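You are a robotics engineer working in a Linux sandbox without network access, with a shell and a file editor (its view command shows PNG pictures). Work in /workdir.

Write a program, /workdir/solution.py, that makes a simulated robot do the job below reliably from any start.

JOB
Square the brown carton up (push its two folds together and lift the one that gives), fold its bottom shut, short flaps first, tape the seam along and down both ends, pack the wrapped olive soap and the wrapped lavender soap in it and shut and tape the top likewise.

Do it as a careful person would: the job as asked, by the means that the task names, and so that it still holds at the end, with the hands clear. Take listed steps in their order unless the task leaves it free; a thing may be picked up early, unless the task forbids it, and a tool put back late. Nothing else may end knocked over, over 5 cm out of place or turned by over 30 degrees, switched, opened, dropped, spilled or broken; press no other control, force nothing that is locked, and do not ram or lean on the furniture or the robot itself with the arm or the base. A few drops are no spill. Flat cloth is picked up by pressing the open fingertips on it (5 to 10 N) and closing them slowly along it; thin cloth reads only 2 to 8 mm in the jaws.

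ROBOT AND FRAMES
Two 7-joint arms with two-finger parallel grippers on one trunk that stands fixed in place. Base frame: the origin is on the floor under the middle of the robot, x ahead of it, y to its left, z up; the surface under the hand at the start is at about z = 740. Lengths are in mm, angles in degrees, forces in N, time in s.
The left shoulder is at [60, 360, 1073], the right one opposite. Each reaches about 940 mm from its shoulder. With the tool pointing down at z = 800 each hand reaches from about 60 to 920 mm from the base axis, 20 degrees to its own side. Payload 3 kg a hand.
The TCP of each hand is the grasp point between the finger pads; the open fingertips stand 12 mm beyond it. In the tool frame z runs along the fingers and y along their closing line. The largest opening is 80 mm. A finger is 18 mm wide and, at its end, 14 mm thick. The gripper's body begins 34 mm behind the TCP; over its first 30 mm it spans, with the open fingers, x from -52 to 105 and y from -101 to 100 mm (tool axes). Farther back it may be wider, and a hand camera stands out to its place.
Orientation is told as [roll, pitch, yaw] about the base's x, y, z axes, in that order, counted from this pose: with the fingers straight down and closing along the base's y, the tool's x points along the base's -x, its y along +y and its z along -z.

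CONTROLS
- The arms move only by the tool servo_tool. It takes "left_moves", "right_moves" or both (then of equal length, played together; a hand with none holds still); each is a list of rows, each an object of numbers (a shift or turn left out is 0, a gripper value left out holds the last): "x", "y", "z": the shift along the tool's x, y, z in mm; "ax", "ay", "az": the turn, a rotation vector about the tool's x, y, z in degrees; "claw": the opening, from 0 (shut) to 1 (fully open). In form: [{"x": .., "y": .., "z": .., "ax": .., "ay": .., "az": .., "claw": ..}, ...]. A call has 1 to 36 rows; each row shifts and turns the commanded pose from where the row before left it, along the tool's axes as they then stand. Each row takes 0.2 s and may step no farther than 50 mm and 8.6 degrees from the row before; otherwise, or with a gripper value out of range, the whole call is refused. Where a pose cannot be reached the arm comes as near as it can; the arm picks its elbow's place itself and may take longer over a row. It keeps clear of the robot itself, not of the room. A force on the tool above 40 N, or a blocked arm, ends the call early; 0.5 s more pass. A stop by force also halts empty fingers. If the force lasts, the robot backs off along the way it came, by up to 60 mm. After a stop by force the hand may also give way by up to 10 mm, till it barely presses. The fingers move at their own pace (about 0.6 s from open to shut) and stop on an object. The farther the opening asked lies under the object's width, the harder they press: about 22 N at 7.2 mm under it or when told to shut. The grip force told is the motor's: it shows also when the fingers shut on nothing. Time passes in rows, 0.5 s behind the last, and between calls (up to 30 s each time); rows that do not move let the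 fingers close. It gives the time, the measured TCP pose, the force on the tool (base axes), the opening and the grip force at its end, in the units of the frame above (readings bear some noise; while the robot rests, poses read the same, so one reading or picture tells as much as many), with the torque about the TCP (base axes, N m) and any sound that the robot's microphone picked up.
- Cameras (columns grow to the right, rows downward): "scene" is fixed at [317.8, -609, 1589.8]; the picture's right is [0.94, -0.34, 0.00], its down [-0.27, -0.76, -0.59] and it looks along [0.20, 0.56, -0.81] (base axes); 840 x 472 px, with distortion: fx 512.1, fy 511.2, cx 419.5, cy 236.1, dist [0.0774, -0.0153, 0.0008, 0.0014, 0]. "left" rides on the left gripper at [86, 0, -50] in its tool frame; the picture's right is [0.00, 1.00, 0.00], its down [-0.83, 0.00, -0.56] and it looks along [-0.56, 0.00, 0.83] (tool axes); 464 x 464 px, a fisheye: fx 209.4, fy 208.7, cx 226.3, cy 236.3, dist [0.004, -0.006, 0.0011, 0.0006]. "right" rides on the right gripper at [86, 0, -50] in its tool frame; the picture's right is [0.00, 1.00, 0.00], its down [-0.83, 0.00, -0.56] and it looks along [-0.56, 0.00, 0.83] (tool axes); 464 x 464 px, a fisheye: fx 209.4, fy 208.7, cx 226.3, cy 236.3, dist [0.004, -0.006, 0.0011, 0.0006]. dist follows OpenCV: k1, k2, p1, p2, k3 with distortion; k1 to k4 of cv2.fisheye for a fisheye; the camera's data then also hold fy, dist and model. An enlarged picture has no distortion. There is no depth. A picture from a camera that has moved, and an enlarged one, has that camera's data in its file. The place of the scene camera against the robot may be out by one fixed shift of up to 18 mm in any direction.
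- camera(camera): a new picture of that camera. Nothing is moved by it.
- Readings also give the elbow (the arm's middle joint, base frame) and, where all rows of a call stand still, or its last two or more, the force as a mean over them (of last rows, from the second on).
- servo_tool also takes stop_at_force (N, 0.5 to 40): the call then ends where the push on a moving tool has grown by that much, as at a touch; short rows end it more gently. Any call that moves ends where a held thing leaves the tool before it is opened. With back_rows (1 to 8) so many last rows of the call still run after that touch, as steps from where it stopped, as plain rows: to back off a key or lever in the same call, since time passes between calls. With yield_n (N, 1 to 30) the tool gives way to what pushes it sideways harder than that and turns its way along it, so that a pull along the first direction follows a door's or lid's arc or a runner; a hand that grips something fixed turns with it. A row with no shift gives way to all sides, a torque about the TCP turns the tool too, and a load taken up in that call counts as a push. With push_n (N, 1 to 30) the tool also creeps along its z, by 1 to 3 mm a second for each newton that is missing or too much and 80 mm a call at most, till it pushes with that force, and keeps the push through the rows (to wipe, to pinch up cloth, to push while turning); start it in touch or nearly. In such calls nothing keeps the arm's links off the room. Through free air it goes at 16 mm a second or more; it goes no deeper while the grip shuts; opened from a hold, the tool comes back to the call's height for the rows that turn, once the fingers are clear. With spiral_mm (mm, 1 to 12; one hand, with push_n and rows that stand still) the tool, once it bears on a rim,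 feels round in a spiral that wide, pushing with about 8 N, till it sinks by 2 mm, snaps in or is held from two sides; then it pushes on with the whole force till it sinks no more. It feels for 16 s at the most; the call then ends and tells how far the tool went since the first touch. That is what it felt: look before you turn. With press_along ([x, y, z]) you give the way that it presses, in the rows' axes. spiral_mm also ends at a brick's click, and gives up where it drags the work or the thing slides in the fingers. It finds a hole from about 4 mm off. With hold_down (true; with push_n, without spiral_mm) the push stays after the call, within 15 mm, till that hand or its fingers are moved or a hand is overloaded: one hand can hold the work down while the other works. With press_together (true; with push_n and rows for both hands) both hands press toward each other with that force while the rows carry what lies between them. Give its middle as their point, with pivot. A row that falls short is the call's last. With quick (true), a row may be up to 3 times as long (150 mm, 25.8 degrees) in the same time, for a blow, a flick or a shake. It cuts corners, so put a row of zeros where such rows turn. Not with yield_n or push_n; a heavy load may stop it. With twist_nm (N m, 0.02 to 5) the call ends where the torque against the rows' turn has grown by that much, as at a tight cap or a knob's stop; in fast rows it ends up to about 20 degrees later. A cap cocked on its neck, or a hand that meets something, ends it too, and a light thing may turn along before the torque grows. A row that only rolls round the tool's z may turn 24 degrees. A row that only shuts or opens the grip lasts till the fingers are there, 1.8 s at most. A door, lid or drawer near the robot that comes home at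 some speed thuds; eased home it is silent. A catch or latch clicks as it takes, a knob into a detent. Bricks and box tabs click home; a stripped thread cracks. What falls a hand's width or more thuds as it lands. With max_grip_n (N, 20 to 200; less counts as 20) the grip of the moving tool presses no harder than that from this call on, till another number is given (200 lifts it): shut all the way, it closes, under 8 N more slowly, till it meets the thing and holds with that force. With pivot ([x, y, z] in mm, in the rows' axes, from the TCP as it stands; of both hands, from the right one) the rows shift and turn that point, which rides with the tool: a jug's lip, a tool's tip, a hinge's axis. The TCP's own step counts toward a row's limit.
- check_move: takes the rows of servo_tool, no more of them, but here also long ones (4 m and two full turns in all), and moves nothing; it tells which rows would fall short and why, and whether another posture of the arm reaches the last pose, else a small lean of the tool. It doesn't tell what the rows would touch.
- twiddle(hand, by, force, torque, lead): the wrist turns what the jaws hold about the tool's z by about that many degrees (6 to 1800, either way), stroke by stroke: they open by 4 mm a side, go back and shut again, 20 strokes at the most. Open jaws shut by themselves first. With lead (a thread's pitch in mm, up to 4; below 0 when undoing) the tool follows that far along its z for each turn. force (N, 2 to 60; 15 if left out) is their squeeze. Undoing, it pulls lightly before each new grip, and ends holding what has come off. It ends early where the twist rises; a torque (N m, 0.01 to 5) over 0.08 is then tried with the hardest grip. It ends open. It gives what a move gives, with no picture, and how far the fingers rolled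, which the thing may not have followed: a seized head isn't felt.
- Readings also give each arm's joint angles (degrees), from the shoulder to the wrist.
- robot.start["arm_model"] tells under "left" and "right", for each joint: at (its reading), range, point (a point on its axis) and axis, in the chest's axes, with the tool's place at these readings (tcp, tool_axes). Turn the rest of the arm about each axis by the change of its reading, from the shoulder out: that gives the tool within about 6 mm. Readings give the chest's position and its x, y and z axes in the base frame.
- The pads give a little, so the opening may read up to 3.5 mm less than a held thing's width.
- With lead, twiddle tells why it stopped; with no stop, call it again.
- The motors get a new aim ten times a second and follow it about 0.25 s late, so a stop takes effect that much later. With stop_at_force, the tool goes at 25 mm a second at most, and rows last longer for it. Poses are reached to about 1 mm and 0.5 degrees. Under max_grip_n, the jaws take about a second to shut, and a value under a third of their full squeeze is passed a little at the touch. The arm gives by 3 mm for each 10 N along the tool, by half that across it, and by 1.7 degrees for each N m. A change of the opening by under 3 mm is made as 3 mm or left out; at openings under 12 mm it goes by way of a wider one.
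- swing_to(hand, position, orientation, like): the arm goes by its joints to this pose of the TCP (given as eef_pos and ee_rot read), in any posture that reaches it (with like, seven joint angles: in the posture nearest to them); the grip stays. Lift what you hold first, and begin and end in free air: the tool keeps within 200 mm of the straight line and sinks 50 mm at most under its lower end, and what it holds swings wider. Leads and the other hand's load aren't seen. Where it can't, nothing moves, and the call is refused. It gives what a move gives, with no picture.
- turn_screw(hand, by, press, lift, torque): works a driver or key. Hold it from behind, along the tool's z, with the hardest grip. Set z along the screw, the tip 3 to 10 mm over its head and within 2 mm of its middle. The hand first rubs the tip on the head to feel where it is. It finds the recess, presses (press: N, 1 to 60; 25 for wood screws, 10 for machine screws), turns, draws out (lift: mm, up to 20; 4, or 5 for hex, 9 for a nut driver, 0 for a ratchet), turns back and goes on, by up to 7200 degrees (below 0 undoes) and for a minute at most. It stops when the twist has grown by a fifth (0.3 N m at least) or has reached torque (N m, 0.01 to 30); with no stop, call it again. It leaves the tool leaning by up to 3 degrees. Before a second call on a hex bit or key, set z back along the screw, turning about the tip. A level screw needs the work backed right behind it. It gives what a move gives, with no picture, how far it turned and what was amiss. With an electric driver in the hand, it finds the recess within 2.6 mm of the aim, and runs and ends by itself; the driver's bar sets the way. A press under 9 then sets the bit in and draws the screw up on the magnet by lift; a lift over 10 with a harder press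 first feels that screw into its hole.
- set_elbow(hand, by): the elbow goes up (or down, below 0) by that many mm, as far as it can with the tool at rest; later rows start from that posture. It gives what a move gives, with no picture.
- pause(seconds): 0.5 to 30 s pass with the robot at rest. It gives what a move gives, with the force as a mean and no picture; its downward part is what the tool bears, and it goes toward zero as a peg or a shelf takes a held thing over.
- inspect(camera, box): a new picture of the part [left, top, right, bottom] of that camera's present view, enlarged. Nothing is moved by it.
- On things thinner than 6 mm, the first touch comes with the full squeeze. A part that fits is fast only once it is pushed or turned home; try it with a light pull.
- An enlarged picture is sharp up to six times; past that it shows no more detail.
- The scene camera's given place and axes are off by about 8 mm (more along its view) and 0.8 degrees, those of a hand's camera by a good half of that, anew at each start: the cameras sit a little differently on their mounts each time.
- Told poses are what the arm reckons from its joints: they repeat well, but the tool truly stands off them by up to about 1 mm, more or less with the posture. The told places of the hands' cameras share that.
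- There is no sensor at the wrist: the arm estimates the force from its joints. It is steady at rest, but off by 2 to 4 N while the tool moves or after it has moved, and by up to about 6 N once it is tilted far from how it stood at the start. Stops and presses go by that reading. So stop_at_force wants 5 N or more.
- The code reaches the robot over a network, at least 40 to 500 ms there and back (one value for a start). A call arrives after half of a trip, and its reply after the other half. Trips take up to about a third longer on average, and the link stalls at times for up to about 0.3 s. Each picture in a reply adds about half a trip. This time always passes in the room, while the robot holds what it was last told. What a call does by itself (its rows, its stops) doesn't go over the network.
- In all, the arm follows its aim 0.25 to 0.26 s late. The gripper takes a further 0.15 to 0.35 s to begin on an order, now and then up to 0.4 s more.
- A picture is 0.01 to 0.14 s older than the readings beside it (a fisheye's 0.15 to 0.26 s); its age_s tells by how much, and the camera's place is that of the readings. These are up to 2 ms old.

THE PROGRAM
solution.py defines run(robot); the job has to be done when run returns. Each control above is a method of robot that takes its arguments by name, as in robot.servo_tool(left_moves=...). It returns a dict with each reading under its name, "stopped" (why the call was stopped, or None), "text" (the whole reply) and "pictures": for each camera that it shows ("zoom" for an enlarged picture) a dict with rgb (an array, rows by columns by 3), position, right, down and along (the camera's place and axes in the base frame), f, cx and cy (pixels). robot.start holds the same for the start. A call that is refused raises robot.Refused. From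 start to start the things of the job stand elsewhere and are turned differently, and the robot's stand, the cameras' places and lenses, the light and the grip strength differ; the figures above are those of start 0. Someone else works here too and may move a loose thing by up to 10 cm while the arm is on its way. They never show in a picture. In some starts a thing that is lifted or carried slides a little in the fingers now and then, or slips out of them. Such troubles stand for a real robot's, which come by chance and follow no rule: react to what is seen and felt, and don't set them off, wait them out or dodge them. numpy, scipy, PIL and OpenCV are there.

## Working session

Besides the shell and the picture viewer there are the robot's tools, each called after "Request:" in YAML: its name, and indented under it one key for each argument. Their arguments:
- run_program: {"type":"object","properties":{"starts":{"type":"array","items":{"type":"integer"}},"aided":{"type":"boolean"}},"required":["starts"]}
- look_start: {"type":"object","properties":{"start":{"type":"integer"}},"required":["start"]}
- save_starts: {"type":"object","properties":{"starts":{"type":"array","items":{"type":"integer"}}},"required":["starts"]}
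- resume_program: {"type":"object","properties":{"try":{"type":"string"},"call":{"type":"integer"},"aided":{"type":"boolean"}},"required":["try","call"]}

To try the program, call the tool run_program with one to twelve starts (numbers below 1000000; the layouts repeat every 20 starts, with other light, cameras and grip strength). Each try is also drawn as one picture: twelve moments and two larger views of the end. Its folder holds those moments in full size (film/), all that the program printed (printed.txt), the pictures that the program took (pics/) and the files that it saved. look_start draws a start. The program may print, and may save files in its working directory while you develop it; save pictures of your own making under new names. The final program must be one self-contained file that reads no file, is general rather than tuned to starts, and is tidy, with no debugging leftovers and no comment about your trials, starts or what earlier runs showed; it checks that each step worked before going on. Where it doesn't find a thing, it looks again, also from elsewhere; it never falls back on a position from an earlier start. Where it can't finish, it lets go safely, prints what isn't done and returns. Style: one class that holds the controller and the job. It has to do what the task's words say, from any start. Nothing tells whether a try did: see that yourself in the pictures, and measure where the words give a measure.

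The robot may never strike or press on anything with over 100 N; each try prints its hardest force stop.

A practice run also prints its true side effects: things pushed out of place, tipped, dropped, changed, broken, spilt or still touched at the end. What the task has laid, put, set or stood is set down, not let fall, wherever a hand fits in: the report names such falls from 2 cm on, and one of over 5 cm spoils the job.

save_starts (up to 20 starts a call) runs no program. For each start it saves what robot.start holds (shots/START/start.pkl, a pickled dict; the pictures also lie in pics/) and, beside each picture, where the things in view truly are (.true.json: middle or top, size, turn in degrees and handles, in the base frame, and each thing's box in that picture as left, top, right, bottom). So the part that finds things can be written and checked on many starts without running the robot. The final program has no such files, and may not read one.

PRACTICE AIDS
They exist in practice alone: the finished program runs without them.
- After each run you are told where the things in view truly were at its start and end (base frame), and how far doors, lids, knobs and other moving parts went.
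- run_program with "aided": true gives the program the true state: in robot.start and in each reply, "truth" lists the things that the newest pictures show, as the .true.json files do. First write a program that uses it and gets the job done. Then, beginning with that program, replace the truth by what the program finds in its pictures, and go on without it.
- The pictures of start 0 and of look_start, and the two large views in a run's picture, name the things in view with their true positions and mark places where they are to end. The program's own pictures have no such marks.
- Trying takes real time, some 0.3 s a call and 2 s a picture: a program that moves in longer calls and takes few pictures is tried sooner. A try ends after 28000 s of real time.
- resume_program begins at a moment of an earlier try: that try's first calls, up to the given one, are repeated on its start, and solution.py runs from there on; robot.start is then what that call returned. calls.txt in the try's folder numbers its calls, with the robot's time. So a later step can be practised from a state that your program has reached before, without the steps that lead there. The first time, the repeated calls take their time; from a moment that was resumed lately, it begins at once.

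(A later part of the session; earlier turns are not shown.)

```bash
cd /workdir; cat src/a_head.py src/b_ctl.py
```

```text
"""Square up a flat carton, shut and tape its bottom, pack two soaps, shut and tape its top.

Lengths are in mm, angles in degrees, forces in N. A pose is a pair (position, rotation matrix).
A thing's place is (x, y, yaw). The hand cameras do all the seeing.
"""
import contextlib
import itertools
import math
import re

import cv2
import numpy as np
from scipy.optimize import least_squares, minimize
from scipy.spatial.transform import Rotation

X, Y, Z = np.eye(3)
TOOL_DOWN = np.diag([-1.0, 1.0, -1.0])
HANDS = {'left': 1, 'right': -1}
SHOULDERS = {'left': (60, 360), 'right': (60, -360)}
TABLE = 740.0
FINGERTIP = (0, 0, 12)

# The carton: outer half length and half width, crease to crease height, length of a flap.
HALF_LENGTH, HALF_WIDTH, HEIGHT, FLAP = 113.0, 78.0, 101.0, 76.0
LONG_WALL, END_WALL = 220.0, 150.0
SOAP = (120.0, 52.0, 40.0)
# In the tape gun's frame: where it is held, and the middle of its roller. The hand leans back over the
# handle: that lengthens the pads' bite on it and leaves the gun next to no room to droop.
GUN_GRIP, GUN_ROLLER, GUN_LEAN = (-40.0, -17.0, 30.0), (141.3, -50.3, 26.0), 17.0

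# Colours as (log red/green, log blue/green), counted from those of the table top.
COLOURS = {'table': (0.0, 0.0), 'grey': (0.15, 0.14), 'floor': (0.26, 0.04), 'card': (0.34, -0.18),
           'olive': (-0.37, -0.26), 'lavender': (0.49, 0.69), 'red': (1.05, -0.04), 'roll': (0.58, -0.6)}
CELL = 4.0
MAP_X, MAP_Y = np.arange(120, 1000, CELL), np.arange(-950, 750, CELL)


def vec(*values):
    return np.array(values, float)


def unit(v):
    return np.asarray(v, float) / np.linalg.norm(v)


def rot(axis, degrees):
    return Rotation.from_rotvec(unit(axis) * math.radians(degrees)).as_matrix()


def sin(degrees):
    return math.sin(math.radians(degrees))


def cos(degrees):
    return math.cos(math.radians(degrees))


def wrap(angle, period=360):
    return (angle + period / 2) % period - period / 2


def heading(v):
    return math.degrees(math.atan2(v[1], v[0]))


def angle_between(a, b):
    return math.degrees(Rotation.from_matrix(a.T @ b).magnitude())


def axes(z, x):
    """The rotation with this z axis and an x axis as near as can be to the one given."""
    z = unit(z)
    x = unit(x - np.dot(x, z) * z)
    return np.column_stack([x, np.cross(z, x), z])


def down(yaw):
    return rot(Z, yaw) @ TOOL_DOWN


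def wrist_yaw(hand, rotation):
    """The yaw of a hand whose fingers point down, counted within the turn that its wrist can make."""
    return wrap(heading(-rotation[:, 0]) + 60 * HANDS[hand]) - 60 * HANDS[hand]


def leaning(hand, degrees):
    """Fingers closing along x, the camera on the hand's own side, the wrist leaning out to that side."""
    return rot(X, -HANDS[hand] * degrees) @ down(-90 * HANDS[hand])


def level(roll):
    """Fingers pointing to the robot's left, the camera rolled by this much from the top toward the front."""
    return rot(Y, roll) @ axes(Y, Z)


def raised(pose, height):
    return pose[0] + Z * height, pose[1]


def tip(point, rotation, offset=FINGERTIP):
    """The pose that puts this point of the tool on that point of the room."""
    return point - rotation @ vec(*offset), rotation


def stretched(hand, point, rotation):
    """The fingertips on this point, the wrist leaning back toward the shoulder as far as the reach asks."""
    out = vec(*point[:2] - SHOULDERS[hand], 0)
    return tip(point, rot(np.cross(out, Z), np.clip((np.linalg.norm(out) - 760) / 3.5, 0, 20)) @ rotation)


def placed(place, points, z=TABLE):
    """Points given in a thing's own frame, in the base frame."""
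    c, s = cos(place[2]), sin(place[2])
    return np.asarray(points, float) @ vec((c, s, 0), (-s, c, 0), (0, 0, 1)) + vec(place[0], place[1], z)


def block(xs, ys, zs):
    return vec(*itertools.product(xs, ys, zs))


def disc(x, y, radius, zs):
    return vec(*((x + radius * cos(a), y + radius * sin(a), z) for a in range(0, 360, 15) for z in zs))


def flat_shape(place):
    """The flat carton about its middle; x runs from the fold of the lower layer to the one that lifts."""
    return [placed(place, block((-186, 186), (-51, 51), (1, 10))),
            placed(place, block((-182, 182), (-126, 126), (2, 11)))]


def tube_shape(place):
    """The carton lying on a long wall, about that wall's middle; place[3] is the end walls' angle."""
    x, z = END_WALL * cos(place[3]), 6 + END_WALL * sin(place[3])
    corners = ((-HALF_LENGTH, 0), (HALF_LENGTH, 0), (x - HALF_LENGTH, z), (x + HALF_LENGTH, z))
    return [placed(place, [(a, y, b) for a, b in corners for y in (-125, 125)])]


def standing_shape(place, rim, long_angle, short_angle, skew):
    """The standing carton, x along its seam, its upper flaps folded inward and its end walls askew by these angles."""
    parts = [block((-HALF_LENGTH, HALF_LENGTH), (-HALF_WIDTH, HALF_WIDTH), (TABLE - rim, 1))]
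    for side in (-1, 1):
        parts.append(vec(*((x, side * (HALF_WIDTH - 1 - r * sin(long_angle)), r * cos(long_angle))
                           for x in (-107, 107) for r in (0, FLAP))))
        parts.append(vec(*((side * (HALF_LENGTH - 1 - r * sin(short_angle)), y, r * cos(short_angle) - 4)
                           for y in (-72, 72) for r in (0, FLAP))))
    shear = vec((1, 0, 0), (sin(skew), cos(skew), 0), (0, 0, 1))
    return [placed(place, part @ shear, rim) for part in parts]


def soap_shape(place, width=SOAP[1], height=SOAP[2], foot=TABLE):
    """The band of a soap's wrapper and its two coloured ends."""
    return [placed(place, block(span, (-width / 2, width / 2), (0, height)), foot)
            for span in ((-31, 31), (-SOAP[0] / 2, -31), (31, SOAP[0] / 2))]


def gun_shape(place):
    """The tape gun's roll, hub and handle, and the tape on its way to the roller."""
    tape = [(u, v, z) for u, v in ((82, 35), (131, -56)) for z in (2, 50)]
    return [placed(place, part) for part in (disc(36, 10, 52.5, (2, 50)), disc(36, 10, 30, (50, 57)),
                                             block((-153, -27), (-28, -6), (17, 41)), tape)]


def pixels(view, points):
    """Where points of the room fall in a fisheye picture."""
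    local = (np.asarray(points, float) - view['position']) @ view['axes']
    r = np.hypot(local[..., 0], local[..., 1]) + 1e-9
    t = np.arctan2(r, local[..., 2])
    k = view['dist']
    gain = t * (1 + t ** 2 * (k[0] + t ** 2 * (k[1] + t ** 2 * (k[2] + t ** 2 * k[3])))) / r
    return local[..., :2] * gain[..., None] * view['focal'] + view['centre']


def sample(view, points, layer):
    """A layer of the picture at a grid of points, and which of them the picture shows."""
    uv = pixels(view, points).astype(np.float32)
    shown = (np.linalg.norm(uv - view['centre'], axis=-1) < 218) & (uv[..., 1] < view['centre'][1] + 52)
    return cv2.remap(view[layer], uv[..., 0], uv[..., 1], cv2.INTER_LINEAR), shown


def likeness(chroma, names):
    """From -1 to 1: how much nearer each pixel is to one of these colours than to any other."""
    gaps = {name: np.linalg.norm(chroma - vec(*colour), axis=-1) for name, colour in COLOURS.items()}
    own = np.min([gaps[name] for name in names], axis=0)
    other = np.min([gap for name, gap in gaps.items() if name not in names], axis=0)
    return np.clip((other - own) / 0.15, -1, 1)


def map_points(z):
    return np.stack(np.broadcast_arrays(MAP_X[:, None], MAP_Y[None, :], float(z)), axis=-1)


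def cells(points):
    """Points of the room as (column, row) of the table's map."""
    points = np.asarray(points, float)
    return np.rint(np.stack([points[..., 1] - MAP_Y[0], points[..., 0] - MAP_X[0]], -1) / CELL).astype(np.int32)


def footprint(parts):
    """The cells of the map that these convex parts cover."""
    mask = np.zeros((len(MAP_X), len(MAP_Y)), np.uint8)
    for part in parts:
        cv2.fillConvexPoly(mask, cv2.convexHull(cells(part)), 1)
    return mask


def depth(mask):
    """How far each cell lies within a mask; below zero outside it."""
    return CELL * (cv2.distanceTransform(mask, cv2.DIST_L2, 5) - cv2.distanceTransform(1 - mask, cv2.DIST_L2, 5))


def room(field, place, xs, ys):
    """The least value of a map over a rectangle in a thing's own frame."""
    grid = np.stack(np.meshgrid(np.linspace(*xs, 12), np.linspace(*ys, 12), [0]), -1).reshape(-1, 3)
    column, row = cells(placed(place, grid)).T
    return field[row.clip(0, len(MAP_X) - 1), column.clip(0, len(MAP_Y) - 1)].min()


def blobs(mask):
    """The connected patches of a mask over the map, largest first, each as an array of (x, y)."""
    count, labels, stats, _ = cv2.connectedComponentsWithStats(mask.astype(np.uint8))
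    order = sorted(range(1, count), key=lambda k: -stats[k, cv2.CC_STAT_AREA])[:6]
    return [np.argwhere(labels == k) * CELL + (MAP_X[0], MAP_Y[0]) for k in order]


def long_axis(points):
    """The place of the smallest rectangle round these points, its length and its width."""
    (x, y), (a, b), turn = cv2.minAreaRect(points.astype(np.float32))
    return vec(x, y, turn if a > b else turn + 90), max(a, b), min(a, b)


class Packer:
    """Drives the two arms and does the job; a step that cannot be done raises RuntimeError."""

    def __init__(self, robot):
        self.robot = robot
        self.state = dict(robot.start)
        self.aim = {hand: self.pose(hand) for hand in HANDS}
        self.heard = []
        self.mount = {hand: np.zeros(6) for hand in HANDS}
        self.table_colour = {}
        self.ground = self.fixtures = self.obstacles = self.spot = self.sweep = None
        self.carton = self.tube = self.gun = self.gun_home = None
        self.soaps = {}
        self.rim = TABLE + FLAP + HEIGHT
        self.flap_angle = self.skew = self.gun_slip = 0.0

    # ---- moving ----

    def call(self, control, **arguments):
        reply = getattr(self.robot, control)(**arguments)
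        self.state.update(reply)
        for line in reply['text'].splitlines():
            if 'heard' in line:
                self.heard += re.findall(r'\b(?:rip|snap)\b', line)
        dbg_reply(self, control, reply)  #D
        return reply

    def pose(self, hand):
        turn = Rotation.from_euler('xyz', self.state[hand + '_ee_rot'], degrees=True).as_matrix()
        return vec(*self.state[hand + '_eef_pos']), turn @ TOOL_DOWN

    def force(self, hand):
        return vec(*self.state[hand + '_wrist_force'])

    def squeeze(self):
        """How hard the hands press on what lies between them."""
        return (self.force('left')[1] - self.force('right')[1]) / 2

    def width(self, hand):
        return self.state[hand + '_width']

    def grips(self, hand):
        """Whether the hand is shut on something thicker than card."""
        return self.width(hand) > 10 and self.state[hand + '_grip_force'] > 10

    def move(self, left=None, right=None, step=35, loaded=False, opening=None, again=True, **options):
        """Take one hand or both through lists of poses; tells whether they got through unstopped.

        The arms give under load, so a loaded move goes on from the last aim and not from the measured pose.
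        A jolt may trip the force limit, so after such a stop the rest of the way is tried once more, slowly.
        """
        ways = {hand: way for hand, way in (('left', left), ('right', right)) if way}
        if not loaded:
            self.aim.update({hand: self.pose(hand) for hand in ways})
        tracks = {hand: [self.aim[hand]] for hand in ways}
        for goals in zip(*ways.values()):
            legs = [(track, *track[-1], *goal) for track, goal in zip(tracks.values(), goals)]
            count = max(math.ceil(max(np.linalg.norm(q - p) / step, angle_between(a, b) / 7, 1))
                        for _, p, a, q, b in legs)
            for track, p, a, q, b in legs:
                turn = Rotation.from_matrix(a.T @ b).as_rotvec()
                track += [(p + (q - p) * k / count, a @ Rotation.from_rotvec(turn * k / count).as_matrix())
                          for k in range(1, count + 1)]
        for first in range(0, len(next(iter(tracks.values()))) - 1, 36):
            parts = {hand: track[first:first + 37] for hand, track in tracks.items()}
            moves = {hand + '_moves': self.rows(part, opening) for hand, part in parts.items()}
            reply = self.call('servo_tool', **moves, **options)
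            if reply['stopped'] or 'out of reach' in reply['text']:
                self.aim.update({hand: self.pose(hand) for hand in ways})
                jolt = re.search(r'row (\d+).*passed its limit', reply['stopped'] or '')
                if not jolt or not again or 'stop_at_force' in options:
                    return False
                rest = {hand: track[first + int(jolt[1]) - 1:] for hand, track in tracks.items()}
                return self.move(**rest, step=min(step, 6), opening=opening, again=False, **options)
            self.aim.update({hand: part[-1] for hand, part in parts.items()})
        return True

    @staticmethod
    def rows(track, opening):
        rows = []
        for (p, a), (q, b) in zip(track, track[1:]):
            steps = (*a.T @ (q - p), *Rotation.from_matrix(a.T @ b).as_rotvec(degrees=True))
            rows.append(dict(zip(('x', 'y', 'z', 'ax', 'ay', 'az'), map(float, steps))))
            if opening is not None:
                rows[-1]['claw'] = opening / 80
        return rows

    def go(self, hand, *way, **options):
        self.need(self.move(**{hand: way}, **options), f'the {hand} hand does not get through')

    def both(self, pairs, **options):
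        self.need(self.move(*zip(*pairs), **options), 'the hands do not get through')

    def glide(self, hand, pose, **options):
        """Move a hand whose fingers point down, turning it the way round that its wrist allows."""
        position, rotation = self.pose(hand)
        yaw = (wrist_yaw(hand, rotation) + wrist_yaw(hand, pose[1])) / 2
        return self.move(**{hand: [((position + pose[0]) / 2, down(yaw)), pose]}, **options)

    def swing(self, hand, pose, elbow_out=0):
        """Go through free air by the joints, into the posture with the elbow up, or that many degrees out."""
        side, bearing = HANDS[hand], heading(pose[0][:2] - SHOULDERS[hand])
        like = [-side * bearing - elbow_out, 15, elbow_out, 120, 0, 55, side * (wrist_yaw(hand, pose[1]) - bearing)]
        angles = Rotation.from_matrix(pose[1] @ TOOL_DOWN).as_euler('xyz', degrees=True)
        for _ in range(2):
            try:
                return not self.call('swing_to', hand=hand, position=pose[0].tolist(), orientation=angles.tolist(),
                                     like=like)['stopped']
            except self.robot.Refused:
                print('   REFUSED', hand, pose[0], str(__import__('sys').exc_info()[1])[:200]); dbg_q(self, 'q')  #D
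                if not self.glide(hand, pose):
                    return False
        return True

    def feel(self, hand, *way, force, **options):
        """Move a hand till it meets something; tells whether it did."""
        through = self.move(**{hand: way}, stop_at_force=force, **options)
        self.need(through or self.state['stopped'], f'the {hand} hand cannot reach')
        return not through

    def shifted(self, hand, *shift):
        position, rotation = self.pose(hand)
        return position + vec(*shift), rotation

    def jaws(self, opening, *hands):
        self.call('servo_tool', **{hand + '_moves': [{'claw': opening / 80}, {}, {}] for hand in hands})

    @staticmethod
    def need(condition, trouble):
        if not condition:
            raise RuntimeError(trouble)

    # ---- seeing ----

    def look(self, *hands):
        """A view from each of these hands' cameras, taken at rest."""
        self.call('pause', seconds=0.5)
        return [self.view(hand, self.call('camera', camera=hand)['pictures'][hand]) for hand in hands]

    def view(self, hand, picture):
        smooth = cv2.GaussianBlur(picture['rgb'].astype(np.float32), (0, 0), 0.7) + 2
        chroma = np.log(smooth[..., ::2] / smooth[..., 1:2])
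        if hand not in self.table_colour:
            middle = chroma[40:280, 80:390].reshape(-1, 2)
            colour = np.median(middle[middle[:, 0] < -0.06], axis=0)
            for _ in range(4):
                colour = np.median(middle[np.linalg.norm(middle - colour, axis=1) < 0.1], axis=0)
            self.table_colour[hand] = colour
        told = np.column_stack([picture['right'], picture['down'], picture['along']])
        view = {'hand': hand, 'told': (vec(*picture['position']), Rotation.from_matrix(told).as_matrix()),
                'focal': vec(picture['f'], picture['fy']), 'centre': vec(picture['cx'], picture['cy']),
                'dist': vec(*picture['dist']), 'chroma': chroma - self.table_colour[hand],
                'grey': cv2.cvtColor(picture['rgb'], cv2.COLOR_RGB2GRAY)}
        return self.mounted(view, self.mount[hand])

    @staticmethod
    def mounted(view, error):
        """The view with its camera shifted and turned on its mount by this much."""
        position, told = view['told']
        turn = Rotation.from_rotvec(np.radians(error[3:])).as_matrix()
        return dict(view, position=position + told @ error[:3], axes=told @ turn)

    def calibrate(self, views):
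        """Find how each camera sits on its mount: rays to the same detail in two views must meet."""
        sift, found = cv2.SIFT_create(1500, contrastThreshold=0.02, enable_precise_upscale=True), []
        for view in views:
            mask = np.zeros_like(view['grey'])
            cv2.circle(mask, tuple(int(c) for c in view['centre']), 210, 255, -1)
            mask[int(view['centre'][1]) + 50:] = 0
            points, marks = sift.detectAndCompute(view['grey'], mask)
            flat = (vec(*(point.pt for point in points)) - view['centre']) / view['focal']
            flat = cv2.fisheye.undistortPoints(flat[:, None], np.eye(3), view['dist'])[:, 0]
            rays = np.column_stack([flat, np.ones(len(flat))])
            found.append((rays / np.linalg.norm(rays, axis=1, keepdims=True), marks))
        pairs = []
        for i, j in itertools.combinations(range(len(views)), 2):
            good = [(a.queryIdx, a.trainIdx) for a, b in cv2.BFMatcher().knnMatch(found[i][1], found[j][1], k=2)
                    if a.distance < 0.75 * b.distance]
            if good:
                pairs.append((i, j, found[i][0][[a for a, _ in good]], found[j][0][[b for _, b in good]]))

        def misses(errors):
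            cameras = [self.mounted(view, errors[:6] if view['hand'] == 'left' else errors[6:]) for view in views]
            result = []
            for i, j, first, second in pairs:
                a, b = first @ cameras[i]['axes'].T, second @ cameras[j]['axes'].T
                base = unit(cameras[j]['position'] - cameras[i]['position'])
                across_a, across_b = np.cross(base, a), np.cross(base, b)
                result.append(210 * np.sum(across_a * b, 1) / np.sqrt(np.sum(across_a ** 2 + across_b ** 2, 1)))
            return np.concatenate(result)

        errors, spread = np.zeros(12), np.tile([4, 4, 4, 0.4, 0.4, 0.4], 2)
        for limit in (7, 1.5, 0.8):
            keep = np.abs(misses(errors)) < limit
            errors = least_squares(lambda e: np.concatenate([misses(e)[keep], 0.5 * e / spread]), errors,
                                   loss='soft_l1', f_scale=0.3, x_scale=spread).x
        print('calib', keep.sum(), len(keep), np.std(misses(errors)[keep]).round(2), errors.round(2).tolist())  #D
        self.need(keep.sum() > 40, 'the cameras see too little detail to be calibrated')
        self.mount = {'left': errors[:6], 'right': errors[6:]}
        return [self.mounted(view, self.mount[view['hand']]) for view in views]

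    @staticmethod
    def fit(views, colours, shape, guess, steps, plain=0):
        """Move a shape (convex parts, the first few plain ones of other colours) till it best covers these colours.

        Gives its parameters and a grade up to 1: the share of it that has the colour, less that of its surround.
        """
        guess, steps, frames = vec(*guess), vec(*steps), []
        corners = np.vstack(shape(guess))
        middle = (corners.min(0) + corners.max(0)) / 2
        radius = np.linalg.norm(corners - middle, axis=1).max() + 3 * steps[0]
        for view in views:
            facing = axes(middle - view['position'], view['axes'][:, 0])
            focal = 170 * np.linalg.norm(middle - view['position']) / radius
            grid = (np.arange(400) - 200) / focal
            rays = np.stack(np.broadcast_arrays(grid[None, :], grid[:, None], 1.0), -1) @ facing.T
            chroma, shown = sample(view, view['position'] + rays, 'chroma')
            frames.append((view['position'], facing, focal, (likeness(chroma, colours) * shown).astype(np.float32)))

        def outlines(values):
            parts = shape(values)
            for position, facing, focal, weight in frames:
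                mask = np.zeros(weight.shape, np.uint8)
                for k in np.argsort([-np.linalg.norm(part.mean(0) - position) for part in parts]):
                    local = (parts[k] - position) @ facing
                    uv = np.rint(16 * (local[:, :2] / np.maximum(local[:, 2:], 10) * focal + 200)).astype(np.int32)
                    cv2.fillConvexPoly(mask, cv2.convexHull(uv), int(k >= plain), shift=4)
                yield mask, weight

        def cost(values):
            return -sum(float(weight[mask > 0].sum()) for mask, weight in outlines(values))

        for scale in (1, 0.4, 0.15):
            simplex = np.vstack([guess, guess + np.diag(steps * scale)])
            guess = minimize(cost, guess, method='Nelder-Mead',
                             options={'initial_simplex': simplex, 'xatol': 0.1, 'fatol': 1e9}).x
        inside, around = [], []
        for mask, weight in outlines(guess):
            inside.append(weight[(mask > 0) & (weight != 0)] > 0)
            around.append(weight[(cv2.dilate(mask, np.ones((21, 21))) > cv2.dilate(mask, np.ones((7, 7))))] > 0)
        inside, around = np.concatenate(inside), np.concatenate(around)
        return guess, inside.mean() - around.mean() if len(inside) > 500 else 0.0

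    @staticmethod
    def plan(views, colours, z):
        """For each cell of the map, at height z: how many views show these colours there, and how many see it."""
        hits = seen = 0
        for view in views:
            chroma, shown = sample(view, map_points(z), 'chroma')
            hits, seen = hits + (shown & (likeness(chroma, colours) > 0)), seen + shown
        return hits, seen

    def patches(self, views, colours, z, bridge=1):
        """The patches that have these colours at height z in most of the views that see them."""
        hits, seen = self.plan(views, colours, z)
        mask = cv2.morphologyEx((hits > 0.6 * seen).astype(np.uint8), cv2.MORPH_OPEN, np.ones((2, 2)))
        return blobs(cv2.morphologyEx(mask, cv2.MORPH_CLOSE, np.ones((bridge, bridge))))

    def find_flat(self, views):
        """The flat carton's place; the slots between its upper flaps tell its two folds apart."""
        for patch in self.patches(views, ['card'], TABLE + 10, bridge=4)[:2]:
            guess, length, width = long_axis(patch)
            if length < 250 or width < 150:
                continue
            place, grade = self.fit(views, ['card'], flat_shape, guess, (12, 12, 5))
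            if grade > 0.7:
                strip = np.stack(np.meshgrid(np.arange(-60, 61), np.r_[-115:-60, 60:115], [10]), -1)[:, :, 0]
                shade = 0
                for view in views:
                    grey, shown = sample(view, placed(place, strip), 'grey')
                    shade = shade + (grey * shown).sum(0) / np.maximum(shown.sum(0), 1) * shown.all(1).mean()
                return place + vec(0, 0, 0 if shade[15:36].min() < shade[85:106].min() else 180)
        return None

    def find_soap(self, views, name, yaw=-60, foot=TABLE):
        """A soap's place, its yaw counted nearest to the one given, and the height that it lies with."""
        ends = self.patches(views, [name], foot + 30)
        for pair in itertools.combinations([end for end in ends[:4] if len(end) > 12], 2):
            a, b = (end.mean(0) for end in pair)
            if 70 < np.linalg.norm(a - b) < 115:
                guess, fits = (*(a + b) / 2, heading(a - b)), []
                for width, height, bonus in ((SOAP[1], SOAP[2], 0.03), (SOAP[2], SOAP[1], 0)):
                    place, grade = self.fit(views, [name], lambda p: soap_shape(p, width, height, foot), guess,
                                            (6, 6, 6), plain=1)
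                    fits.append((grade + bonus, height, place))
                grade, height, place = max(fits, key=lambda f: f[:2])
                if grade < 0.8: print(f'  {name} grades', np.round([f[0] * 100 for f in fits]))  #D
                if grade > 0.6:
                    return vec(*place[:2], yaw + wrap(place[2] - yaw, 180), height)
        return None

    def find_gun(self, views):
        """The tape gun's place, from the middle of its roll and the far end of its red handle."""
        for patch in self.patches(views, ['roll', 'red'], TABLE + 40, bridge=5)[:3]:
            gaps = np.linalg.norm(patch[:, None] - patch[::3], axis=2)
            roll = patch[(gaps < 52).sum(1).argmax()]
            handle = max(patch - roll, key=np.linalg.norm)
            if np.linalg.norm(handle) > 100:
                yaw = heading(-handle) - 8
                guess = (*placed((*roll, yaw), (-36, -10, 0))[:2], yaw)
                place, grade = self.fit(views, ['roll', 'red'], gun_shape, guess, (8, 8, 5))
                if grade < 0.8: print('  gun grade', grade)  #D
                if grade > 0.72:
                    return vec(*place[:2], wrap(place[2]))
        return None
```

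```bash
cd /workdir; cat src/c_survey.py src/d_square.py
```

```text
    # ---- finding the things and making room ----

    def overview(self, count=1):
        """Views of the whole table from up to three places for each hand."""
        views = []
        for x, y, z, turn, lean in ((500, 240, 1160, 0, 0), (480, 230, 1090, 45, -12), (620, 300, 1120, 90, 28))[:count]:
            poses = [(vec(x, side * y - 40, z), rot(Z, side * (90 - turn)) @ leaning(hand, lean))
                     for hand, side in HANDS.items()]
            self.move(*([pose] for pose in poses), opening=80)
            views += self.look(*HANDS)
        return views

    def survey(self):
        views = [self.view(hand, self.robot.start['pictures'][hand]) for hand in HANDS]
        self.both([[self.shifted(hand, -30, 30 * side, 70) for hand, side in HANDS.items()]])
        views = self.calibrate(views + self.overview(3))[2:]
        for _ in range(3):
            self.carton, self.gun = self.find_flat(views), self.find_gun(views)
            self.soaps = {name: self.find_soap(views, name) for name in ('olive', 'lavender')}
            if all(thing is not None for thing in (self.carton, self.gun, *self.soaps.values())):
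                break
            views = self.overview(3)
        else:
            raise RuntimeError('the carton, the tape gun and both soaps are not all to be seen')
        self.gun_home = self.gun
        self.map_table(views)
        self.spot = self.choose_spot()
        self.sweep = [self.carton]
        for _ in range(3):
            self.sweep += list(self.route_flat(self.sweep[-1]))
        dbg_survey(self)  #D

    def map_table(self, views):
        """For each cell of the map: how far it lies within the table's edge, and how far from what must stay."""
        hits, seen = self.plan(views, ['table'], TABLE)
        bare = cv2.morphologyEx((hits > 0.4 * seen).astype(np.uint8), cv2.MORPH_OPEN, np.ones((4, 4)))
        free = blobs(bare)[0]
        front = np.percentile([free[free[:, 1] == y, 0].min() for y in np.unique(free[:, 1]) if abs(y) < 350], 25)
        side = np.median([free[free[:, 0] == x, 1].max() for x in np.unique(free[:, 0]) if front < x < front + 300])
        top = ((MAP_X[:, None] >= front) & (MAP_Y[None, :] <= side)).astype(np.uint8)
        gun = footprint([placed(self.gun, block((-153, 153), (-62, 62), [0]))])
        loose = footprint(flat_shape(self.carton) + [np.vstack(soap_shape(soap)) for soap in self.soaps.values()])
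        covered = top & (1 - bare) & (1 - cv2.dilate(loose, np.ones((11, 11)))) & (1 - cv2.dilate(gun, np.ones((17, 17))))
        fixed = cv2.morphologyEx(covered, cv2.MORPH_OPEN, np.ones((6, 6)))
        self.ground, self.fixtures, self.obstacles = depth(top), depth(1 - fixed), depth(1 - (fixed | gun))
        print('table front', front, 'left', side)  #D

    def choose_spot(self):
        """Where to work: on the table, with room for the gun, and placed and turned so that the right arm can tape."""
        def merit(place):
            square = (*place[:2], 0)
            lack = min(room(self.ground, square, (-113, 113), (-113, 250)) - 20,
                       room(self.fixtures, place, (-130, 195), (-120, 80)) - 15,
                       room(self.fixtures, square, (-130, 130), (-505, 130)) - 15, 0)
            return 10 * lack - 0.3 * abs(place[0] - 560) - 0.3 * abs(place[1] - 110) - max(0, 650 - sum(place[:2]))

        return max((vec(x, y, np.interp(x, (480, 560), (12, 7))) for x in range(450, 661, 10) for y in range(0, 201, 10)),
                   key=merit)

    def choose_parking(self, name, packing):
        """A place for this soap: out of the way of the work, and where the tilted left hand can take it to pack it.

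        The first must hold till the soap is packed, the second only when it is.
        """
        soap = self.soaps[name][:3]
        others = [part for key, place in self.soaps.items() if key != name for part in soap_shape(place)]
        zones = (((-140, 140), (-280, 140)), ((-55, 55), (0, 290)), ((-260, 260), (-60, 60)))
        parts = [placed(self.spot, block(xs, ys, [0])) for xs, ys in zones]
        parts += [np.vstack(flat_shape(place)) for place in self.sweep]
        idle, beside = depth(1 - footprint(parts)), depth(1 - footprint(others))
        around = depth(1 - footprint([placed(self.carton if packing else self.spot, block((-115, 115), (-127, 127), [0]))]))

        def merit(place):
            wrist = placed(place, (150, 0, 0))[:2]
            reach, wrist_reach = np.linalg.norm(vec(place[:2], wrist) - SHOULDERS['left'], axis=1)
            lack = min(room(self.ground, place, (-60, 60), (-26, 26)) - 12, room(beside, place, (-60, 60), (-55, 55)) - 10,
                       room(self.obstacles, place, (-130, 70), (-105, 105)) - 25, 740 - reach, reach - 345, 0)
            in_the_way = min(room(idle, place, (-60, 60), (-26, 26)) - 10, 0)
            awkward = min(room(around, place, (-130, 180), (-90, 90)) - 10, 770 - wrist_reach, wrist_reach - reach - 40,
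                          room(self.obstacles, place, (0, 180), (-105, 105)) - 25, wrist[1] - self.spot[1] - 210, 0)
            lack += awkward if packing else in_the_way + max(awkward, -10) / 2
            return 20 * lack - 0.3 * np.linalg.norm(place[:2] - soap[:2]) + 160 * np.array_equal(place[:2], soap[:2])

        choices = [vec(x, y, yaw) for x in range(380, 800, 15) for y in range(200, 520, 10) for yaw in (-90, -40, 0)]
        self.last_merit = max(map(merit, choices))  #D
        choices += [soap + (0, 0, turn) for turn in (-180, 0, 180) if -160 < soap[2] + turn < 45]
        return max(choices, key=merit)

    def hover(self, hand, place, ahead=0):
        self.swing(hand, (placed(place, (ahead, 0, 220)), rot(Z, place[2]) @ rot(Y, 15) @ TOOL_DOWN))

    def search(self, hand, find, last, ahead=0):
        """Hold the hand over a thing and find it there; if it is gone, look over the table and try again."""
        for _ in range(6):
            if last is not None:
                self.hover(hand, last, ahead)
                found = find(self.look(hand))
                if found is not None and np.linalg.norm(found[:2] - last[:2]) < 20:
                    return found
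                last = found
            if last is None:
                self.rise()
                last = find(self.overview(2))
        raise RuntimeError('a thing cannot be found any more')

    def rise(self):
        """Take both hands straight up; the left one first lets go of a flap."""
        if 1.5 < self.width('left') < 10:
            self.jaws(40, 'left')
        self.move(*([self.shifted(hand, 0, 0, max(1, 1060 - self.pose(hand)[0][2]))] for hand in HANDS), step=25)

    def see_soap(self, name):
        last = self.soaps[name]
        self.soaps[name] = self.search('left', lambda views: self.find_soap(views, name, np.clip(last[2], -70, -45)), last)
        print(name, self.soaps[name], dbg_true(f'wrapped {name} soap'))  #D

    def soap_grip(self, name, place, tilt, foot=TABLE):
        """The left hand across the soap's width. A tilt raises the camera's side, and the grip lies toward that side."""
        return placed(place, (-0.8 * tilt, 0, self.soaps[name][3] - 7), foot), rot(Z, place[2]) @ rot(Y, tilt) @ TOOL_DOWN

    def pick_soap(self, name, tilt):
        """Take a soap up from where it was last seen; tells whether the hand holds it."""
        soap = self.soaps[name]
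        grip = self.soap_grip(name, soap, tilt)
        self.swing('left', raised(grip, 200), elbow_out=0.7 * tilt)
        self.go('left', raised(grip, 30), opening=70)
        if not self.feel('left', grip, force=10, step=5):
            self.jaws(0, 'left')
            if abs(self.width('left') - (SOAP[1] + SOAP[2] - soap[3])) < 6:
                if self.move(left=[raised(grip, 50)], step=15) and self.width('left') > 30:
                    return True
        self.let_go('left', 70, 100)
        return False

    def let_go(self, hand, opening, rise):
        self.jaws(opening, hand)
        self.go(hand, self.shifted(hand, 0, 0, rise), step=20)

    def set_soap(self, name, place, tilt):
        """Set the soap that the left hand holds down on the table."""
        grip = self.soap_grip(name, place, tilt)
        if self.glide('left', raised(grip, 50), step=25):
            self.move(left=[raised(grip, 12)], step=15)
        if self.grips('left'):
            self.move(left=[self.shifted('left', 0, 0, grip[0][2] - 1 - self.pose('left')[0][2])], stop_at_force=8, step=4)
            self.soaps[name][:3] = place[:3]
        self.let_go('left', 70, 110)

    def park_soap(self, name, packing=False):
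        """Move a soap aside unless it lies well; the hand ends over it."""
        for _ in range(6):
            self.see_soap(name)
            soap, goal = self.soaps[name], self.choose_parking(name, packing)
            print('park', name, soap, goal)  #D
            if np.array_equal(goal[:2], soap[:2]):
                soap[:3] = goal
                return
            if self.pick_soap(name, 0):
                self.set_soap(name, goal, 0)
        raise RuntimeError(f'the {name} soap cannot be set aside')

    def park_soaps(self):
        """Set the soaps aside, the one with more room for the fingers first."""
        def finger_room(name):
            other = next(place for key, place in self.soaps.items() if key != name)
            fingers = placed(self.soaps[name], ((0, -45, 0), (0, 45, 0)))
            body = placed(other, block(np.linspace(-60, 60, 9), (-26, 26), [0]))
            return np.linalg.norm(fingers[:, None] - body, axis=2).min()

        for name in sorted(self.soaps, key=finger_room, reverse=True):
            self.park_soap(name)

    # ---- squaring the carton up ----

    def see_flat(self):
        for attempt in range(3):
            if attempt == 0:
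                self.both([[(vec(self.carton[0], self.carton[1] + side * 170, 1000), leaning(hand, 10))
                            for hand, side in HANDS.items()]], opening=0)
            found = self.find_flat(self.overview(attempt + 1) if attempt else self.look(*HANDS))
            if found is not None:
                self.carton = found
                dbg_flat(self)  #D
                return
        raise RuntimeError('the flat carton cannot be found')

    def route_flat(self, start):
        """Places for the flat carton to slide through: to where it has room to turn, round, and on to the spot."""
        goal = self.spot[:2] - (0, END_WALL / 2)
        turn = wrap(-90 - start[2])
        part = turn / max(1, math.ceil(abs(turn) / 70))

        def route(via, spacing):
            way = [start, vec(*via, start[2]), vec(*via, start[2] + part)]
            way += [vec(*goal, start[2] + part)] * int(part == turn)
            return np.vstack([start] + [np.linspace(a, b, 2 + int(max(abs(b - a) / spacing)))[1:]
                                        for a, b in zip(way, way[1:])])

        def merit(via):
            lack = [min(room(self.obstacles, place, (-186, 186), (-127, 127)) - 20,
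                        room(self.ground, place, (-60, 60), (-60, 60)), 0) for place in route(via, (40, 40, 12))[1:]]
            return 5 * sum(lack) - np.linalg.norm(via - goal)

        vias = [goal + (x, y) for x in range(-120, 61, 20) for y in range(-100, 41, 20)]
        return route(max(vias, key=merit), (9, 9, 2.5))

    def slide_flat(self):
        """Press on the flat carton with a fingertip of each hand and slide it to the work spot."""
        for _ in range(7):
            self.see_flat()
            off = placed(self.carton, (-END_WALL / 2, 0, 0))[:2] - self.spot[:2]
            if np.linalg.norm(off) < 15 and abs(wrap(self.carton[2] + 90)) < 4:
                self.sweep = []
                return
            way = self.route_flat(self.carton)
            print('route', way[0], way[-1])  #D
            middle = (way[0][2] + way[-1][2]) / 2
            toward = rot(Z, -middle) @ Y
            far = min(160 / max(abs(toward[0]), 0.01), 105 / max(abs(toward[1]), 0.01))

            holds = {'left': toward * far, 'right': toward * (far - 210)}
            if np.linalg.norm(placed(way[0], holds['left'])[:2] - SHOULDERS['left']) > 850:
                holds, way = {'right': toward * (far - 40)}, way[:15]

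            def pressing(places, height):
                return {hand: [stretched(hand, placed(place, hold + Z * height), rot(Z, place[2] - middle) @ leaning(hand, 0))
                               for place in places] for hand, hold in holds.items()}

            for height, step in ((150, 35), (30, 35), (13, 4)):
                self.need(self.move(**pressing(way[:1], height), step=step, opening=0), 'the flat carton is out of reach')
            self.move(**pressing([way[0]] * 8, 13), loaded=True, push_n=10)
            dbg(self, 'pressed'); dbg_q(self, 'q')  #D
            self.move(**pressing(way[1:], 13), loaded=True, push_n=10)
            dbg(self, 'slid'); dbg_q(self, 'q')  #D
            self.move(**{hand: [self.shifted(hand, 0, 0, 80)] for hand in holds}, step=20)
            self.carton = way[-1]
        raise RuntimeError('the flat carton does not slide to the work spot')

    def watch(self, middle, height):
        """Views of the carton from above its left and its right side."""
        for hand, side in HANDS.items():
            self.swing(hand, (vec(middle[0], middle[1] + side * 160, height + 220), leaning(hand, 15)))
        return self.look(*HANDS)

    def see_tube(self):
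        """Find the lying carton anew: its place and the angle of its end walls."""
        for _ in range(3):
            views = self.watch(self.tube, TABLE + 150)
            fits = [self.fit(views, ['card'], tube_shape, (*self.tube[:3], angle), (15, 15, 4, 10)) for angle in (85, 45, 8)]
            found, grade = max(fits, key=lambda f: f[1])
            print('tube', found, round(grade, 2), dbg_true('brown carton'), TRUTH.get('brown carton right wall', {}).get('now'))  #D
            if grade > 0.7:
                self.tube = found
                return
            self.rise()
            for patch in self.patches(self.overview(2), ['card'], TABLE + 50, bridge=4)[:1]:
                self.tube[:2] = patch.mean(0) + (0, 35)
        raise RuntimeError('the lying carton cannot be found')

    def see_lying(self):
        if self.tube is not None:
            self.see_tube()
            self.carton = vec(*placed(self.tube, (END_WALL / 2, 0, 0))[:2], self.tube[2])

    def square_up(self):
        """Push the two folds together, lift the one that gives, and fold on past square so that it stays."""
        flat = self.tube is None or self.tube[3] < 12
        if flat:
            self.slide_flat()
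            self.tube = vec(*placed(self.carton, (-END_WALL / 2, 0, 0))[:2], self.carton[2], 2.3)
        place, turn = self.tube, rot(Z, self.tube[2] + 90)

        def stop(push, angle):
            lean = np.interp(angle, (20, 30, 60), (5, 8, 20))
            return tip(placed(place, (push - 130, 0, 0.8 * (lean - 5))), turn @ leaning('left', lean), (9, 0, 12))

        def fold(push, angle, press, lean=None):
            lean = lean or np.interp(angle, (30, 88), (15, 35))
            corner = (110 + END_WALL * cos(angle) - push, 0, 7 + END_WALL * sin(angle) - press)
            return tip(placed(place, corner), turn @ leaning('right', -lean), (-9, 0, 1.3))

        def folds(push, angle, press=0):
            return stop(push, angle), fold(push, angle, press)

        apart = folds(-12, place[3])
        self.both([[raised(pose, height) for pose in apart] for height in (120 if flat else 200, 15)], opening=80)
        self.both([[raised(pose, 3) for pose in apart]], step=5)
        self.both([apart], step=0.6, loaded=True)
        push = 9
        for _ in range(2 * int(flat)):
            self.both([folds(push, place[3])], step=3, loaded=True)
            dbg(self, f'squeezed {push:.1f}')  #D
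            push = min(push + (29 - self.squeeze()) / 2.2, 20)
        self.need(not flat or self.squeeze() > 12, 'the folds are not between the fingers')
        # angle of the end walls, squeeze let out, press from above
        stages = ((6, 0, 0), (12, 2, 0), (20, 5, 1), (30, 7, 1), (45, 8, 1), (60, 9, 2), (75, 9, 2), (88, 10, 6))
        for angle, ease, press in stages:
            if angle > place[3]:
                self.both([folds(push - ease, angle, press)], step=5, loaded=True)
        self.go('left', self.shifted('left', 0, 40, 20), self.shifted('left', 0, 170, 200), step=20)
        self.go('right', *[fold(-36, angle, 6, 42) for angle in (104, 114, 122)], step=6, loaded=True)
        self.feel('right', *[fold(-36, angle, 6, 42) for angle in (128, 135, 142)], force=15, step=5, loaded=True)
        dbg(self, 'limit')  #D
        self.go('right', *[fold(-30, angle, -2, 35) for angle in range(125, 70, -10)], step=8)
        self.go('right', self.shifted('right', 0, -40, 100))
        self.tube[1] -= 30
        self.see_tube()
        self.need(self.tube[3] > 70, 'the carton does not stay square')
```

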